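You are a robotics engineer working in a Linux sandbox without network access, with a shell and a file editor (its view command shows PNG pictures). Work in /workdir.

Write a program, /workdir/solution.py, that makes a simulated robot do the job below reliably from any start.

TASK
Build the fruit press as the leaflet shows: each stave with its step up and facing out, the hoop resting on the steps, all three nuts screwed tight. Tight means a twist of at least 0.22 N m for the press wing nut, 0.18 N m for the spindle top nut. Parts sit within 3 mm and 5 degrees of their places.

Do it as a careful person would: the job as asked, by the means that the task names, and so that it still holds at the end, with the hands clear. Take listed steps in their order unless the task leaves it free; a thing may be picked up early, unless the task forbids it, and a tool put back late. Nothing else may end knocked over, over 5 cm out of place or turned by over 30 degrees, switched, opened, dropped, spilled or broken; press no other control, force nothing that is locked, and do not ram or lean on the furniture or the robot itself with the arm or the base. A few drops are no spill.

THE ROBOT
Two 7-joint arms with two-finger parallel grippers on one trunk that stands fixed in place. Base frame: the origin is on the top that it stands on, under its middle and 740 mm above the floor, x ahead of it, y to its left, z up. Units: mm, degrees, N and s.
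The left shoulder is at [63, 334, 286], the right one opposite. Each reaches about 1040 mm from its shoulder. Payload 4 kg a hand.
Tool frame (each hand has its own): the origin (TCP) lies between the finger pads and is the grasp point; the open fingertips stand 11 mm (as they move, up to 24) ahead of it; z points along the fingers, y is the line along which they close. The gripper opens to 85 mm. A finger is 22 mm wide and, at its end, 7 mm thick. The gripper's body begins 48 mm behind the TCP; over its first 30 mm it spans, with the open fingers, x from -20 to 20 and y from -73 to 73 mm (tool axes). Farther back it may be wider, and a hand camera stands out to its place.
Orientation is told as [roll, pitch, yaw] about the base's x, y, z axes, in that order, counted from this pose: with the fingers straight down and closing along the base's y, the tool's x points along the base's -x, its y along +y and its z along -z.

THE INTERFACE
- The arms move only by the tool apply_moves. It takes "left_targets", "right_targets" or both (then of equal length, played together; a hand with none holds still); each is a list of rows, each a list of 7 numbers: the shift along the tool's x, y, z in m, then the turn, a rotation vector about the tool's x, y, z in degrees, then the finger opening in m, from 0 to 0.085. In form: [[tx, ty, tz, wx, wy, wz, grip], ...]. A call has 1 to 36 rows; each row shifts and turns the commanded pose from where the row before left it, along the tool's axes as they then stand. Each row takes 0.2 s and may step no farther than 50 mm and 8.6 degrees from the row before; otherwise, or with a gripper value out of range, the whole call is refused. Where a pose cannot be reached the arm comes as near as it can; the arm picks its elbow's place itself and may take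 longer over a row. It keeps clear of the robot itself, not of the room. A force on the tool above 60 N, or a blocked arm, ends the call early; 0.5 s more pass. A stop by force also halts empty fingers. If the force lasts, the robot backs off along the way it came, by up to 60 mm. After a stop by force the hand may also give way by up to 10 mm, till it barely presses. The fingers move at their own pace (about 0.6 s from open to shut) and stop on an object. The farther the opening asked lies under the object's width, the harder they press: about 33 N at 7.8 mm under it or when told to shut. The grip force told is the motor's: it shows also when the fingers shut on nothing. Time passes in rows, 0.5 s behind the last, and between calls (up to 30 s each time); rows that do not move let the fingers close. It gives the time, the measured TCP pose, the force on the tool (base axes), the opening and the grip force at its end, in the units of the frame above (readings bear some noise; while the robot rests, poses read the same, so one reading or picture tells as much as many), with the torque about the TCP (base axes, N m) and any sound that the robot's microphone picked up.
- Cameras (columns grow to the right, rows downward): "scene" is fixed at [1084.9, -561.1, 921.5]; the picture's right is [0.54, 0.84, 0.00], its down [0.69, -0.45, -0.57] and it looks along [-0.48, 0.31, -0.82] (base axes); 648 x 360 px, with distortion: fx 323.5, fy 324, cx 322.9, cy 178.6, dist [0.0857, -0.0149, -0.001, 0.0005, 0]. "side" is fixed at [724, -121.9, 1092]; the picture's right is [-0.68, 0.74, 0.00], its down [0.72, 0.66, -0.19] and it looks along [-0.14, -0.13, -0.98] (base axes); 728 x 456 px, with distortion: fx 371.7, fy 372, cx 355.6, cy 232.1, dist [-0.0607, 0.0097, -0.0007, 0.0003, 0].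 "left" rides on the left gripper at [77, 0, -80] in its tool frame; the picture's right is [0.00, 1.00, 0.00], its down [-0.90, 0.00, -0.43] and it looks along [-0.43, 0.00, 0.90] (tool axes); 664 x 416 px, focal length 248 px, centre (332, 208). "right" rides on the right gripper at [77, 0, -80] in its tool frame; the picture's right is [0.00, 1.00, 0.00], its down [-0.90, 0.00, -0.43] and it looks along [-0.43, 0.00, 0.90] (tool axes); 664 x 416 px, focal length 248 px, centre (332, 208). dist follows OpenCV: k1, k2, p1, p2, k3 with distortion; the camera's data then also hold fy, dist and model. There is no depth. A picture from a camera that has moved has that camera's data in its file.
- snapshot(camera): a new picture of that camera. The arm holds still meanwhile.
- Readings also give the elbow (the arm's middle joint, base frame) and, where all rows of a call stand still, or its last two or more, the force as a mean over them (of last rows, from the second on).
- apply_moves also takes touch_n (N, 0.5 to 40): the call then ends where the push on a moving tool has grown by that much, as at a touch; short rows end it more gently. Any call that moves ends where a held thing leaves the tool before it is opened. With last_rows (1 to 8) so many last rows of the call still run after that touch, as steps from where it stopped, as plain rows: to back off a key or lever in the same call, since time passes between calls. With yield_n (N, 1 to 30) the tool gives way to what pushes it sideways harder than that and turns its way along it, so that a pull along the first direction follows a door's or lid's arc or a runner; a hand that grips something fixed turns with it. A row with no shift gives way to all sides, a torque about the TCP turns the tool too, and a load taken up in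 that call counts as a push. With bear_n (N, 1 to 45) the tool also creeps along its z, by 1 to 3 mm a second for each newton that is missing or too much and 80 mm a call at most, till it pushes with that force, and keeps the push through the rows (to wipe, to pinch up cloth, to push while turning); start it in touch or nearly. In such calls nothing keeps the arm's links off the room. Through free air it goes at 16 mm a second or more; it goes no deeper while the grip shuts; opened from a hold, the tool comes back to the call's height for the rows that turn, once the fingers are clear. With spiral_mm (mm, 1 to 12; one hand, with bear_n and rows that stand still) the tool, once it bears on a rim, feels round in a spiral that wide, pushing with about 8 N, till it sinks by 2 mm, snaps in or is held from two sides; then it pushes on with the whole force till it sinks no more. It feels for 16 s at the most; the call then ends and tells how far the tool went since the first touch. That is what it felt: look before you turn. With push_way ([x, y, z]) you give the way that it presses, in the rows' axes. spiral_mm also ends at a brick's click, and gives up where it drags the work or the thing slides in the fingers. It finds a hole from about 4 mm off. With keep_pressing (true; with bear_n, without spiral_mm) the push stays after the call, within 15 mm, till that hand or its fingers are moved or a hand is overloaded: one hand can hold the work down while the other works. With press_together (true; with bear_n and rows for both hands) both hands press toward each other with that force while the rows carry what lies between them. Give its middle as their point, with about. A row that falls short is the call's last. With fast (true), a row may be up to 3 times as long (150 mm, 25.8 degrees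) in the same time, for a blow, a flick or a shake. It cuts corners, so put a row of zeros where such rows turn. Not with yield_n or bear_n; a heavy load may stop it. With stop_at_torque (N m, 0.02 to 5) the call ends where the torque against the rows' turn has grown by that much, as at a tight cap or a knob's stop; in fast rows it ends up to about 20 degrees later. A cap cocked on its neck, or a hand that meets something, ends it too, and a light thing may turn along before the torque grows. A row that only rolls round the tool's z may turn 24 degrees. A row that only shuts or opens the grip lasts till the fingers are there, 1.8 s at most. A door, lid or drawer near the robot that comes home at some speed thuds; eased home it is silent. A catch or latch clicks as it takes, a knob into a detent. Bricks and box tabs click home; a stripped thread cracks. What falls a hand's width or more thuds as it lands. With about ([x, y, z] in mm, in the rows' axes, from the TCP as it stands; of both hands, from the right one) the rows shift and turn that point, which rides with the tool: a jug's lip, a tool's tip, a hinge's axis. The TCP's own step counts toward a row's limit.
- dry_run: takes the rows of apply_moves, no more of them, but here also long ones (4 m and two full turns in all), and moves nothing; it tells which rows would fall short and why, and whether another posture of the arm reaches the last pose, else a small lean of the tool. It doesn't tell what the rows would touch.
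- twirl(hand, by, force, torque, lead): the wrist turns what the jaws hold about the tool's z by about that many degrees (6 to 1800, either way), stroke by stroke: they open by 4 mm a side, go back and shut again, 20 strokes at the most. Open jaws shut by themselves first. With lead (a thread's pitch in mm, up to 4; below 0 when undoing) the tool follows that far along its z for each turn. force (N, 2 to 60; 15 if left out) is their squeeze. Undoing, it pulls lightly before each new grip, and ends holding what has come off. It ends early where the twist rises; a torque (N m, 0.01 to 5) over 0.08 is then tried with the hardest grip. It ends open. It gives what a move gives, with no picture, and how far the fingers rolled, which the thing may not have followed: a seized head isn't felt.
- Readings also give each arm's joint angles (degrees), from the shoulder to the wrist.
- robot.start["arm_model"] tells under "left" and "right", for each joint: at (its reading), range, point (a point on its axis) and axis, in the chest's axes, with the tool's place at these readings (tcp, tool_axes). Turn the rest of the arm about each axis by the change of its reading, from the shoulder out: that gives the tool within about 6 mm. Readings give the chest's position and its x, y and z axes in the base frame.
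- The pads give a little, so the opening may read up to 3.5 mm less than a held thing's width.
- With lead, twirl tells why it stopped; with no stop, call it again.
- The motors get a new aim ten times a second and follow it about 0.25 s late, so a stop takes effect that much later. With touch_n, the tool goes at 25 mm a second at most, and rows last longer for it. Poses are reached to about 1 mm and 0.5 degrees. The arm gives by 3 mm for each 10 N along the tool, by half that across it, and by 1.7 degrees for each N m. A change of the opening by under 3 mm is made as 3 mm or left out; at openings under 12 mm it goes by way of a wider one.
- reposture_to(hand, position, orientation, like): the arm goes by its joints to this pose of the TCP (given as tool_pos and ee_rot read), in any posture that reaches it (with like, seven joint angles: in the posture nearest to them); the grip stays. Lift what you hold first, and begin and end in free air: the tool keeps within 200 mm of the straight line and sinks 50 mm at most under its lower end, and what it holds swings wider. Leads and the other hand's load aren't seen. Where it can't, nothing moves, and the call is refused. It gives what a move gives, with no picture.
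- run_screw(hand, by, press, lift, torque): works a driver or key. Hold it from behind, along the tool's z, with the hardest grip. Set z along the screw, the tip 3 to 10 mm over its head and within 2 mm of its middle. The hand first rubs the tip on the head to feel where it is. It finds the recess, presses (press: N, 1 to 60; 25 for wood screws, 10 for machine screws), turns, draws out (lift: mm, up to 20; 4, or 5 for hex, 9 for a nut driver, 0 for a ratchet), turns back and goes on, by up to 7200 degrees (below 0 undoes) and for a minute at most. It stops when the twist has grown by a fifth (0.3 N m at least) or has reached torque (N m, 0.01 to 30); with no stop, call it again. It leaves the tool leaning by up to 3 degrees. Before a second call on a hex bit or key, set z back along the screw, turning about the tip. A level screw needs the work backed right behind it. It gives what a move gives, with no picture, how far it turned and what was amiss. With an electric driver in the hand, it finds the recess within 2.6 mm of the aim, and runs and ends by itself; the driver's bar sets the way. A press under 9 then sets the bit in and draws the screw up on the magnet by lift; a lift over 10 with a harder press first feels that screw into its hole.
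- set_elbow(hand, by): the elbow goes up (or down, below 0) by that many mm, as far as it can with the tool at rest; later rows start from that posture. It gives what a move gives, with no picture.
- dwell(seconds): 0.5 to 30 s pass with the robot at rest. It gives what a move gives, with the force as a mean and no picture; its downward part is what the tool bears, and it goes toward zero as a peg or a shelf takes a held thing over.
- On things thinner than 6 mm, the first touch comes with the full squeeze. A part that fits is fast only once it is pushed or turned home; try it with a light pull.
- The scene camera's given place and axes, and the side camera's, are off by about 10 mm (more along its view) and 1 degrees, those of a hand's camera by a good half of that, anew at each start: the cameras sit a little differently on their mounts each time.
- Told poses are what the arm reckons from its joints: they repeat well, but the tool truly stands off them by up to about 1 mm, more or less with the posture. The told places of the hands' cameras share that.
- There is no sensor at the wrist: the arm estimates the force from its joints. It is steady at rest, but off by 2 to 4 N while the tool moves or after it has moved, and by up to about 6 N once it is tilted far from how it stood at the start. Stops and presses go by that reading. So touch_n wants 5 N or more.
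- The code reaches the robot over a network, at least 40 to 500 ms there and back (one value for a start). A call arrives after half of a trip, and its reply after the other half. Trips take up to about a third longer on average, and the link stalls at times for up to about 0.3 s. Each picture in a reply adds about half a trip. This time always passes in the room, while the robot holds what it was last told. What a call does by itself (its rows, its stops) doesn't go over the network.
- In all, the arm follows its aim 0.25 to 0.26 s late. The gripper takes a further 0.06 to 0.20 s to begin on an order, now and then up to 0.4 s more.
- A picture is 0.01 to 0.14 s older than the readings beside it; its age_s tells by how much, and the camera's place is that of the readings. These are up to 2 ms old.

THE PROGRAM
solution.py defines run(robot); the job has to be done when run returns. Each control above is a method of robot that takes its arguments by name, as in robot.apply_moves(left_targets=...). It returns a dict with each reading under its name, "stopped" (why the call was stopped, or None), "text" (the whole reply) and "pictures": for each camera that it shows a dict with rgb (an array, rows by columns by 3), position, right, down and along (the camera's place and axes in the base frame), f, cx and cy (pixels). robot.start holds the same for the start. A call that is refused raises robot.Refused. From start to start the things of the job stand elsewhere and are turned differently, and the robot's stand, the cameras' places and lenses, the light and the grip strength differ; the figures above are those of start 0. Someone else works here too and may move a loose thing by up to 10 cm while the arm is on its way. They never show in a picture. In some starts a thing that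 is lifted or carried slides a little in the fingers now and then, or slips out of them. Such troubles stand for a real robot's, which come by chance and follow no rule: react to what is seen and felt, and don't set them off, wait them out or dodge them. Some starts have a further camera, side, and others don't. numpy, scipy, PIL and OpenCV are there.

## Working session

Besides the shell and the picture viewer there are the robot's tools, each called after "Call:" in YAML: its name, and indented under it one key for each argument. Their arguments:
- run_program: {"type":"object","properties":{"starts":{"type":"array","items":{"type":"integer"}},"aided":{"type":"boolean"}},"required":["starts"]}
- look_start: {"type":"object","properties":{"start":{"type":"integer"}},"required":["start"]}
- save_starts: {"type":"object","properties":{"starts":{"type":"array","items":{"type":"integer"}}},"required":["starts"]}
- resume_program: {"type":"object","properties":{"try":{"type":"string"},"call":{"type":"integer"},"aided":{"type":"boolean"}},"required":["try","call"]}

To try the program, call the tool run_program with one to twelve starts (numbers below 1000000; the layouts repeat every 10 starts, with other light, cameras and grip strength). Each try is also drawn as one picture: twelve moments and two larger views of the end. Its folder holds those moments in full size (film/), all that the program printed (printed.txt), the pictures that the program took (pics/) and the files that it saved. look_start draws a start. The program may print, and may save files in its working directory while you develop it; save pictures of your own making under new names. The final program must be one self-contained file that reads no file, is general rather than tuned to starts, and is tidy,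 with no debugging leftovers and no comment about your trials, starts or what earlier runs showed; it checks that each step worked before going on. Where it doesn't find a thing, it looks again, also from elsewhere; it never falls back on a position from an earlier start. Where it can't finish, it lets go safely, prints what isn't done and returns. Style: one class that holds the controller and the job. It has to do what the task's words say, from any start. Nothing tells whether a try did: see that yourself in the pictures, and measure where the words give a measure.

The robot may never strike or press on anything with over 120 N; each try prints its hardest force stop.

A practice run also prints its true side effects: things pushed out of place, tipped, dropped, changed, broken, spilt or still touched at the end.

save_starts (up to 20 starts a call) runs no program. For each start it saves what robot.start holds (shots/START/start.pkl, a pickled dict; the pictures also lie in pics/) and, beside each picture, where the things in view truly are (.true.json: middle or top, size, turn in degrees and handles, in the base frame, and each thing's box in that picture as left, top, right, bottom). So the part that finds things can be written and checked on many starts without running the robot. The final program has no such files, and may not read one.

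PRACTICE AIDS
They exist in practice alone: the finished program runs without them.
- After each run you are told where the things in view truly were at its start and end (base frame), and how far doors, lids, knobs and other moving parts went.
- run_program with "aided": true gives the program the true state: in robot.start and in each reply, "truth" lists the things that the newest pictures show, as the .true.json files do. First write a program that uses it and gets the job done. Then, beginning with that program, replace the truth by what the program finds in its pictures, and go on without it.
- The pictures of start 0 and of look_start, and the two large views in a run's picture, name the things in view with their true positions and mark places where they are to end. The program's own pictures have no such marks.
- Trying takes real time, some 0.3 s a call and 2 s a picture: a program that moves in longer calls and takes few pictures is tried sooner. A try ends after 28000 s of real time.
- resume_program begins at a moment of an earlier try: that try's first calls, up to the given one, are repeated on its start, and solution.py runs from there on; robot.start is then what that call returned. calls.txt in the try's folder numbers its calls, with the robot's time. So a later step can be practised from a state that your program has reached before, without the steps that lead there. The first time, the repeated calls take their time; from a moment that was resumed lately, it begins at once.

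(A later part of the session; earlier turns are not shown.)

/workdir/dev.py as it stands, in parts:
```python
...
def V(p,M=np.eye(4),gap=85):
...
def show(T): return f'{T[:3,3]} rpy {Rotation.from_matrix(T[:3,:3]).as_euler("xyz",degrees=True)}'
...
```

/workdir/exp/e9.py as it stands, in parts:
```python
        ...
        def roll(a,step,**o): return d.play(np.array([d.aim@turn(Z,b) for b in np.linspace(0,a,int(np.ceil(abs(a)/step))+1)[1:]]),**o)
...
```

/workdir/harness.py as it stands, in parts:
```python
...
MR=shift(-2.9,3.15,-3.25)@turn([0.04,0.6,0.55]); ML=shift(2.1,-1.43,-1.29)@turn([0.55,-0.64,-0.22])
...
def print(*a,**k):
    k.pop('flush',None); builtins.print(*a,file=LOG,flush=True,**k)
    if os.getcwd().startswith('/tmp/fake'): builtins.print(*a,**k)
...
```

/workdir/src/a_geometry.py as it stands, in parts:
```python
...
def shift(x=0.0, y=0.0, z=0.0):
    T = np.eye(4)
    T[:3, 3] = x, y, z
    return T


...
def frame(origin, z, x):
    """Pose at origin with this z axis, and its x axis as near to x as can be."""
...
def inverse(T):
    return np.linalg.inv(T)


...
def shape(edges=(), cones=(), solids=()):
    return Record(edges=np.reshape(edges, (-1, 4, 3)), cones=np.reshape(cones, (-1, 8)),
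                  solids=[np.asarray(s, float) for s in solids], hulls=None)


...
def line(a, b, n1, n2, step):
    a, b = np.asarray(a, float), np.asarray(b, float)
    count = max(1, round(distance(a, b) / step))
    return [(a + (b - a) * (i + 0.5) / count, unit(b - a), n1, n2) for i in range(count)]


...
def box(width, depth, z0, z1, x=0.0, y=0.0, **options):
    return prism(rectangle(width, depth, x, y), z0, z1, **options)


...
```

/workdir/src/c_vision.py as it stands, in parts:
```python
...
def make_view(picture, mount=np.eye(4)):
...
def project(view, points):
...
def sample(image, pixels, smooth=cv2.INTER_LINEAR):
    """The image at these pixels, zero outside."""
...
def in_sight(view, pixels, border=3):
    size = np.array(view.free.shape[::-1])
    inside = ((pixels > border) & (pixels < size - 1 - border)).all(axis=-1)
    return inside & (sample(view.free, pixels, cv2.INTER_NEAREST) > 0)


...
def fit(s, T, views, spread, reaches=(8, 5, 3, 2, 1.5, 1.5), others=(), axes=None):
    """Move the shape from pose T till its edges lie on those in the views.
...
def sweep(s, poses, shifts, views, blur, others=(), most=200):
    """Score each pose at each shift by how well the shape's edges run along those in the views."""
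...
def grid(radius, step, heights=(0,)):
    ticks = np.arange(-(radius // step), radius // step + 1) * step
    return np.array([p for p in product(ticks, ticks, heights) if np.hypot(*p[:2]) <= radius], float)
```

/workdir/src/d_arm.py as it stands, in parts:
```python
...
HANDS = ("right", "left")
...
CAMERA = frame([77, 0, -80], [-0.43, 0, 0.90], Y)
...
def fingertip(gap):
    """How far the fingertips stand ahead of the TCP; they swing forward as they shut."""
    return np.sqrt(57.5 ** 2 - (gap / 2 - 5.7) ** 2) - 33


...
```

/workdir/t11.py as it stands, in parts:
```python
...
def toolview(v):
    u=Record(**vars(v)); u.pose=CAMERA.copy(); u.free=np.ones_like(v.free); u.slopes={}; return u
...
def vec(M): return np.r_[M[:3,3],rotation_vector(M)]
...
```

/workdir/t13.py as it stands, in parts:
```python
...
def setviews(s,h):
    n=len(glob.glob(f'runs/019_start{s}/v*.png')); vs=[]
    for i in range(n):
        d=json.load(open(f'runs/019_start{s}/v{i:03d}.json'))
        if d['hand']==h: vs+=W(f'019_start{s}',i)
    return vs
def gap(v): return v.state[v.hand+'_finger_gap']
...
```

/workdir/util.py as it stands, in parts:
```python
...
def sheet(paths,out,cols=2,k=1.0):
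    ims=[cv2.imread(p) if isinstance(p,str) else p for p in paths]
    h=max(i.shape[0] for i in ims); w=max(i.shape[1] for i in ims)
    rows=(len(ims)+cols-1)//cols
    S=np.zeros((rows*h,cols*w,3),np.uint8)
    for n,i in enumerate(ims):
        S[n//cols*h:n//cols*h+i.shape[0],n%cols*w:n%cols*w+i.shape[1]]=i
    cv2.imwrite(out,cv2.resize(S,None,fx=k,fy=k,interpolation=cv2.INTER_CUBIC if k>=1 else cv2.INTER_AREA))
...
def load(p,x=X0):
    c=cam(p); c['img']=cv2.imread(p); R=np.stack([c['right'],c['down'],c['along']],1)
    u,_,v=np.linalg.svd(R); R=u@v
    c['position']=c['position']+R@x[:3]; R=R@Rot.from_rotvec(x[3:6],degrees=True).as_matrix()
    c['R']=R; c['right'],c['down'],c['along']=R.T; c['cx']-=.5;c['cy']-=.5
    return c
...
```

View /workdir/v/a.png

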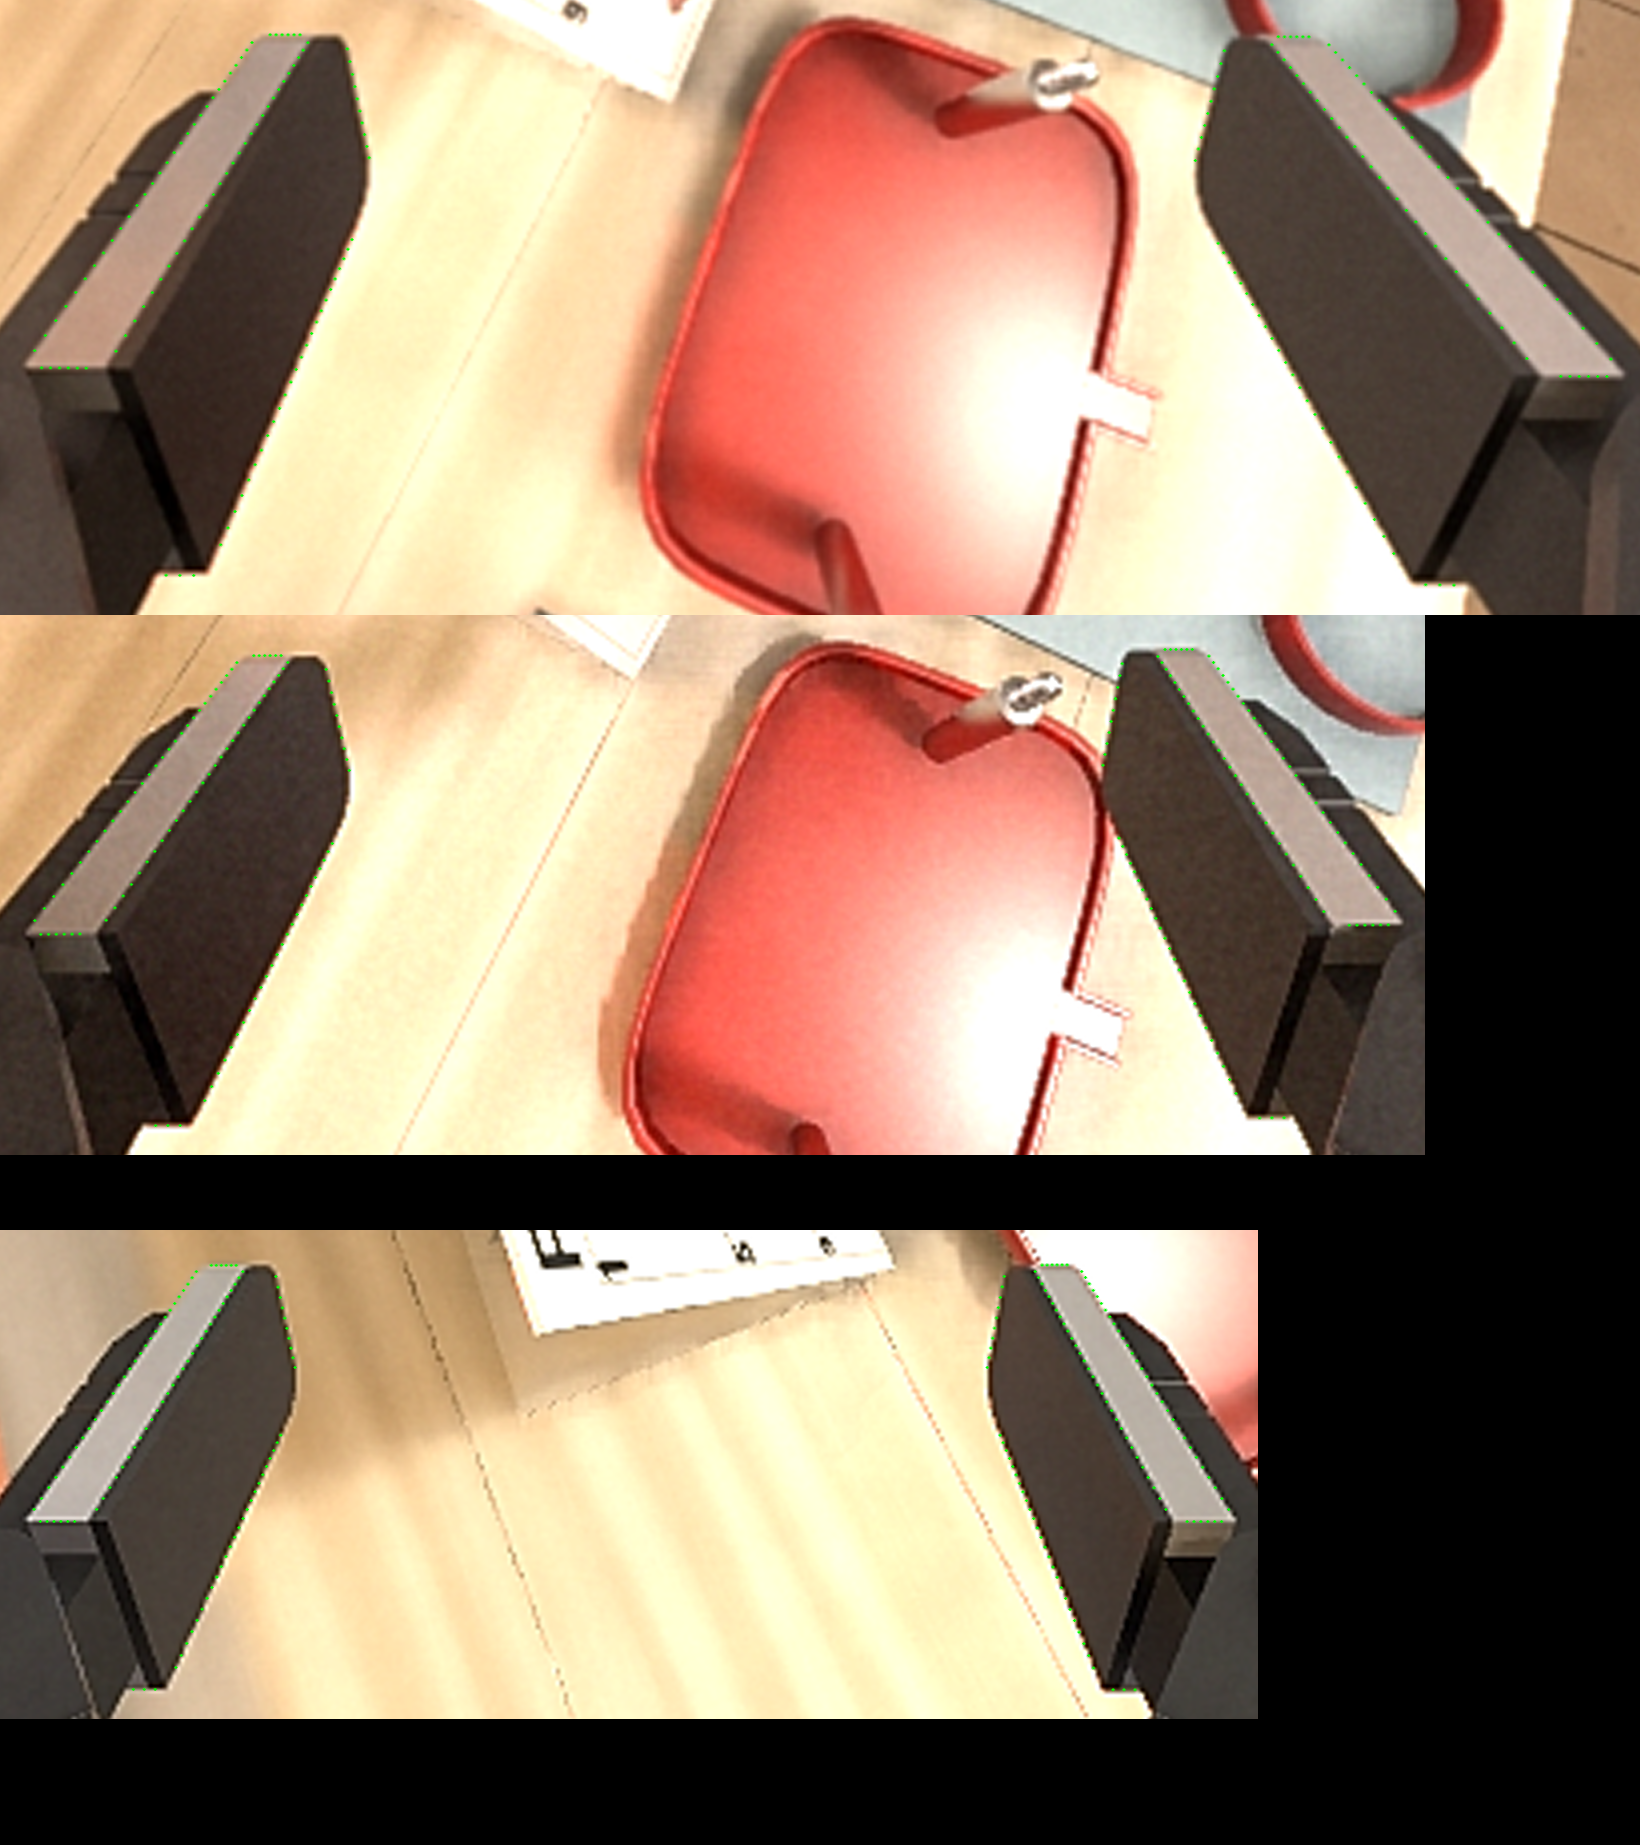

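```bash
cd /workdir && cat > t15.py <<'EOF'
from t13 import *
def make_pads():
    inner, near, far, tip, root = 43.05, 10.7, -11.3, 12.1, -25.5
    face = [(near, inner + 1.5, tip - 3.1), (near, inner + 6.75, tip - 3.1), (near, inner + 6.75, root), (near, inner + 1.5, root)]
    lines = [*zip(face, np.roll(face, -1, axis=0)), ((8, inner, tip), (-8.5, inner, tip)),
             ((far, inner, tip - 6), (far, inner, root + 1)), ((far, inner, root), (far, inner + 4, root))]
    edges = np.concatenate([line(a, b, X, X, 1.0)[1:-1] for a, b in lines])
    return shape(np.concatenate([edges, edges * (1, -1, 1)]), solids=box(1, 1, 900, 901).solids)
def fingers(vs):
    us=[toolview(v) for v in vs]; s=make_pads()
    shifts=grid(18,1.5,np.arange(-39,40,3))@CAMERA[:3,:3].T
    sc=sweep(s,[np.eye(4)],shifts,us[:1],2,most=100)[0]
    T=shift(*shifts[sc.argmax()])
    r=fit(s,T,us,(3,3,3,1,1,1),(5,3,2,1.5,1.5,1.2))
    r=fit(s,r.pose,us,(3,3,3,1,1,1),(1.5,1.2))
    return r,inverse(CAMERA)@inverse(r.pose)@CAMERA
ref=pickle.load(open('mounts_true.pkl','rb')); D=[]; out={}
print(fingertip(85.3))
for k,x in ref.items():
    vs=[v for v in setviews(*k)[:7] if gap(v)>80]
    ms=np.array([vec(fingers([v])[1]) for v in vs]); t=time.time(); r,M=fingers(vs); D.append(vec(M)-x); out[k]=M
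    print(k,round(r.share,2),vec(M)-x,'sd',ms.std(0),round(time.time()-t,2))
print(np.mean(D,0),np.std(D,0)); pickle.dump(out,open('mounts_pads.pkl','wb'))
r,M=fingers(W(12,0,1,2,3,4,5)); print('start0',vec(M)-vec(MR),r.share)
for n in range(20):
    st=pickle.load(open(f'shots/{n}/start.pkl','rb'))
    for h in HANDS:
        r,M=fingers([make_view(st['pictures'][h])]); print(n,h[0],st[h+'_finger_gap'],round(r.share,2),vec(M))
EOF
time python t15.py
```

```text
11.056185717785425
(20, 'right') 0.9 [-0.11 -0.06  0.26  0.1  -0.01  0.01] sd [0.12 0.06 0.02 0.04 0.05 0.04] 0.25
(20, 'left') 0.89 [-0.78  0.04  0.34  0.14  0.03  0.04] sd [0.15 0.11 0.05 0.07 0.08 0.03] 0.22
(21, 'right') 0.92 [ 0.14  0.02 -0.43  0.1  -0.07  0.11] sd [0.08 0.05 0.07 0.04 0.03 0.02] 0.24
(21, 'left') 0.93 [-0.42 -0.7   0.86  0.04  0.02  0.04] sd [0.06 0.05 0.13 0.02 0.03 0.02] 0.22
(22, 'right') 0.81 [ 0.83  1.02 -0.11  0.27 -0.16  0.06] sd [0.24 0.07 0.04 0.05 0.1  0.1 ] 0.23
(23, 'right') 0.9 [ 0.46  2.1  -0.59  0.46 -0.07  0.11] sd [0.11 0.04 0.08 0.03 0.05 0.04] 0.23
(23, 'left') 0.93 [ 0.55  0.51 -0.32  0.14 -0.11  0.04] sd [0.05 0.02 0.01 0.02 0.02 0.01] 0.31
(24, 'right') 0.88 [ 0.9   0.69  0.04  0.24 -0.15  0.15] sd [0.13 0.09 0.04 0.06 0.05 0.03] 0.32
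(25, 'right') 0.92 [ 0.19  0.04 -0.95  0.08  0.02 -0.17] sd [0.12 0.04 0.06 0.03 0.03 0.02] 0.22
(25, 'left') 0.93 [ 0.49  0.47 -0.04  0.14 -0.11 -0.05] sd [0.08 0.07 0.07 0.04 0.03 0.02] 0.3
(26, 'right') 0.93 [-0.29 -0.08 -0.11  0.1   0.04  0.01] sd [0.04 0.03 0.04 0.02 0.02 0.01] 0.23
(26, 'left') 0.87 [ 0.16  0.13  1.06  0.29 -0.01  0.03] sd [0.25 0.12 0.02 0.09 0.11 0.05] 0.23
(27, 'right') 0.89 [ 0.12  0.8  -0.98  0.17 -0.04  0.06] sd [0.16 0.09 0.05 0.05 0.05 0.04] 0.39
(27, 'left') 0.9 [ 0.01 -0.93  0.19 -0.08 -0.03  0.07] sd [0.1  0.04 0.16 0.03 0.04 0.02] 0.41
(28, 'right') 0.91 [ 0.06 -0.07  0.18  0.14 -0.06  0.03] sd [0.1  0.03 0.05 0.02 0.04 0.03] 0.24
(29, 'right') 0.9 [-0.07 -0.29  0.36  0.03 -0.01  0.01] sd [0.11 0.06 0.06 0.03 0.04 0.04] 0.3
(29, 'left') 0.91 [ 0.4  -0.21  0.43  0.11 -0.06  0.12] sd [0.02 0.08 0.13 0.04 0.01 0.  ] 0.23
[ 0.15  0.2   0.01  0.15 -0.05  0.04] [0.42 0.68 0.54 0.12 0.06 0.07]
start0 [ 0.59 -0.44  1.09  0.41 -0.09 -0.02] 0.8022462283734598
0 r 85.3 0.81 [-2.1   2.75 -2.21  0.47  0.42  0.59]
0 l 85.3 0.91 [ 0.7  -1.35 -1.2   0.66 -0.63 -0.15]
1 r 85.2 0.88 [ 1.03  1.85  8.09 -0.23  0.12  0.12]
1 l 85.2 0.9 [ 2.6   2.42 -5.66  0.09 -0.26 -0.71]
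2 r 85.1 0.82 [-4.16  1.29  3.57  0.37  0.45 -0.31]
2 l 85.1 0.82 [ 4.89 -2.97 -0.71  0.87 -0.43 -0.23]
3 r 85.1 0.91 [ 1.81 -2.73 -7.12  0.12  0.23 -0.21]
3 l 85.1 0.86 [ -0.99 -10.07  -3.94   0.49  -0.19  -0.61]
4 r 85.3 0.88 [-9.1   3.67  0.5   0.25 -0.63  0.21]
4 l 85.3 0.91 [ 1.87 -2.15  1.39 -0.43  0.05 -0.23]
5 r 85.2 0.83 [ 2.99 -7.13 -0.79 -0.21 -0.01  0.11]
5 l 85.2 0.85 [-1.98 -0.2  -0.3   0.6   0.28  0.19]
6 r 85.2 0.78 [-1.78  0.78 -7.3  -0.14 -0.32 -0.12]
6 l 85.2 0.86 [ 3.34  1.05 -4.74  0.44 -0.15 -0.82]
7 r 85.2 0.9 [-2.61 -5.4   4.05 -0.35 -0.31 -0.06]
7 l 85.2 0.91 [-2.6  -1.85  4.26  0.09 -0.22  0.1 ]
8 r 85.0 0.8 [ 1.01 -2.26 11.19  0.27  0.09 -0.44]
8 l 85.0 0.84 [-1.03  1.92  0.13  0.06  0.47 -0.21]
9 r 85.2 0.83 [-1.9  -0.56  5.44 -0.25 -0.26 -0.16]
9 l 85.2 0.88 [ 3.95  1.25  4.39  0.04  0.06 -0.15]
10 r 85.1 0.88 [-2.52 -7.38 -1.97 -0.42  0.2  -0.3 ]
10 l 85.1 0.92 [ 1.79  2.61 -9.96  0.41  0.35 -0.02]
11 r 85.2 0.87 [-0.37 -0.13 -0.88 -0.33  0.26  0.21]
11 l 85.2 0.86 [0.03 2.1  7.98 0.11 0.34 0.53]
12 r 85.0 0.82 [ 6.03  0.32 -1.03  0.84  0.04  0.62]
12 l 85.0 0.92 [-0.4   2.49  2.84  0.73 -0.18 -0.33]
13 r 85.3 0.91 [ 4.28  3.44 -0.85 -0.19  0.53  0.36]
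13 l 85.3 0.92 [-5.67 -2.51 -0.14  0.03  0.46  0.38]
14 r 85.2 0.77 [-0.92  2.85  5.86 -0.04 -0.08  0.13]
14 l 85.2 0.85 [ 1.13  1.75 -6.04  0.17  0.34  0.15]
15 r 85.2 0.9 [-5.21 -2.21  1.96 -0.17 -0.71  0.86]
15 l 85.2 0.85 [ 0.84 -3.16 12.8  -0.01  0.11  0.05]
16 r 85.2 0.88 [-5.41  1.5  -0.36 -0.06 -0.13 -0.26]
16 l 85.2 0.9 [ 6.37  0.57 -4.02  0.05 -0.15  0.1 ]
17 r 85.2 0.88 [-3.47 -0.38  2.32 -0.03 -0.12 -0.16]
17 l 85.2 0.91 [-1.11  1.34  0.99 -0.12 -0.75  0.13]
18 r 85.3 0.91 [ 2.76 -3.82  6.49 -0.03 -0.11  0.17]
18 l 85.3 0.91 [ 8.22 -3.71  1.97  0.18  0.44  0.3 ]
19 r 85.2 0.9 [  1.31  -0.95 -13.41  -0.11   0.43   0.02]
19 l 85.2 0.89 [ 4.35 -7.22 15.46 -0.14 -0.52 -0.22]
real	0m35.413s
user	0m30.154s
sys	0m2.966s
```

```bash
cd /workdir
cat >> src/d_arm.py <<'EOF'


def make_pads():
    """The edges of the wide open finger pads that the hand's own camera sees, in the tool's frame."""
    inner, near, far, tip, root = 43.05, 10.7, -11.3, 12.1, -25.5
    side = [(near, inner + y, z) for y, z in ((1.5, tip - 3.1), (6.75, tip - 3.1), (6.75, root), (1.5, root))]
    lines = [*zip(side, side[1:] + side[:1]), ((8, inner, tip), (-8.5, inner, tip)),
             ((far, inner, tip - 6), (far, inner, root + 1)), ((far, inner, root), (far, inner + 4, root))]
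    edges = np.concatenate([line(a, b, X, X, 1.0)[1:-1] for a, b in lines])
    return shape(np.concatenate([edges, edges * (1, -1, 1)]), solids=box(1, 1, root - 2, root - 1).solids)


def find_mount(picture):
    """How a hand camera sits off its told place, judged by where it sees the open fingers."""
    view, pads = make_view(picture), make_pads()
    view.pose = CAMERA
    shifts = grid(20, 1.5, range(-39, 40, 3)) @ CAMERA[:3, :3].T
    result = Record(pose=shift(*shifts[sweep(pads, [np.eye(4)], shifts, [view], 2, most=100).argmax()]))
    for reaches in ((5, 3, 2, 1.5), (1.5, 1.2)):
        result = fit(pads, result.pose, [view], (3, 3, 3, 1, 1, 1), reaches)
    return Record(pose=inverse(result.pose @ CAMERA) @ CAMERA, share=result.share)
EOF
python - <<'EOF'
import re
s=open('/workdir/src/d_arm.py').read()
s=s.replace("return Record(pose=inverse(result.pose @ CAMERA) @ CAMERA, share=result.share)","return Record(pose=inverse(CAMERA) @ inverse(result.pose) @ CAMERA, share=result.share)")
open('/workdir/src/d_arm.py','w').write(s)
EOF
cat >> dev.py <<'EOF'
def SV(s,h='right'):
    """calibrated survey views of run 019"""
    M=pickle.load(open('/workdir/mounts_pads.pkl','rb')).get((s,h)); out=[]
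    for p in sorted(glob.glob(f'/workdir/runs/019_start{s}/v*.png')):
        d=json.load(open(p[:-3]+'json'))
        if d['hand']==h: v=V(p,M,d['state'][h+'_finger_gap']); v.hand=h; out.append(v)
    return out
def TR(s): return json.load(open(f'/workdir/runs/019_start{s}/truth.json'))
EOF
python - <<'EOF'
from dev import *
ims=[]
for s in (20,22,26):
    vs=SV(s)
    for i in (0,1,2,3,4,6): ims.append(vs[i].rgb[:,:,::-1])
sheet(ims,'v/a.png',3)
st=pickle.load(open('shots/0/start.pkl','rb')); r=find_mount(st['pictures']['right']); print(show(r.pose),r.share)
EOF
```

```text
[-2.08  2.76 -2.2 ] rpy [0.47 0.41 0.59] 0.8109210539357249
```

View /workdir/v/a.png

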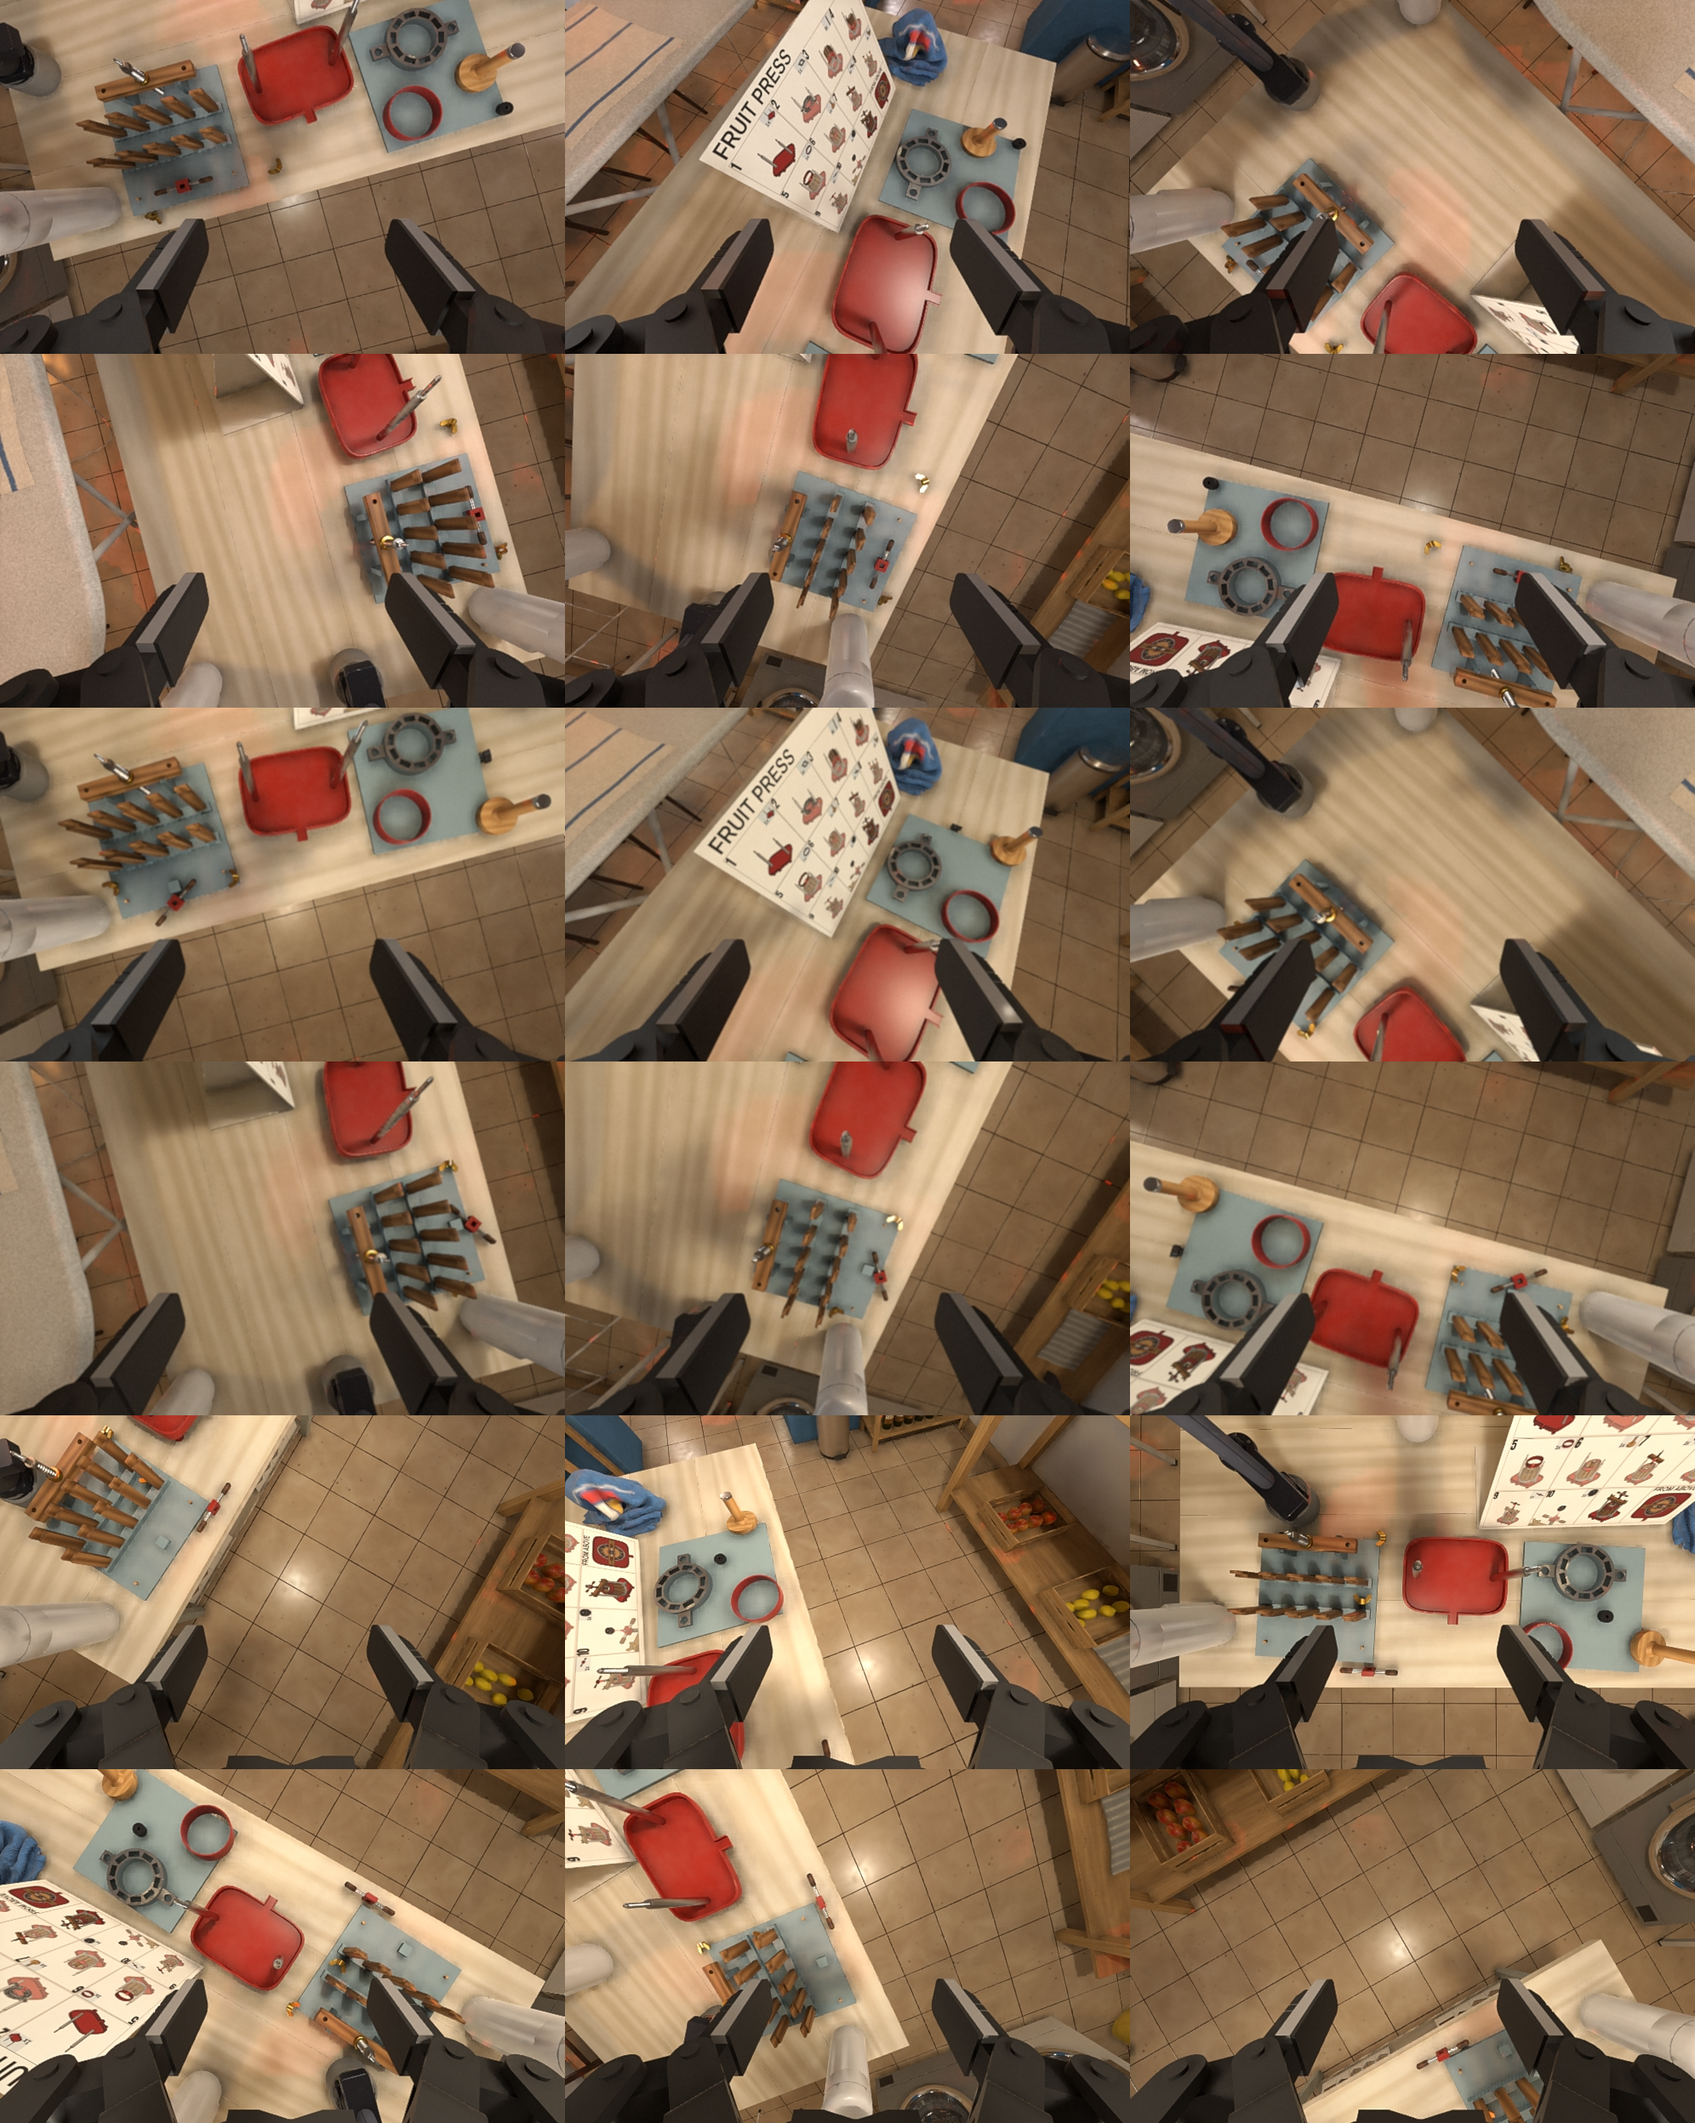

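```bash
cd /workdir && cat > t16.py <<'EOF'
from dev import *
import warnings; warnings.simplefilter('ignore')
def ortho(vs,z,step=2.5):
    xs,ys=np.arange(0,1100,step),np.arange(600,-520,-step)
    P=np.dstack([*np.meshgrid(xs,ys),np.full((len(ys),len(xs)),z)])
    L=[]
    for v in vs:
        px=project(v,P); c=sample(v.lab,px); c[~in_sight(v,px)]=np.nan; L.append(c)
    return np.nanmedian(L,axis=0)
ims=[]
for s in range(20,30):
    vs=SV(s); vs=[vs[i] for i in (0,1,2,3,4,6)]
    m=np.nan_to_num(ortho(vs,12)).astype('f4'); im=(cv2.cvtColor(m,cv2.COLOR_Lab2BGR)*255).astype('u1')
    ims.append(im if s in (26,29) else im[200:])
sheet([cv2.resize(i,None,fx=1.4,fy=1.4) for i in [ims[k] for k in (0,1,2,3,4,5,7,8,6,9)]],'v/a.png',3)
EOF
time python t16.py
```

```text
real	0m6.457s
user	0m5.139s
sys	0m0.644s
```

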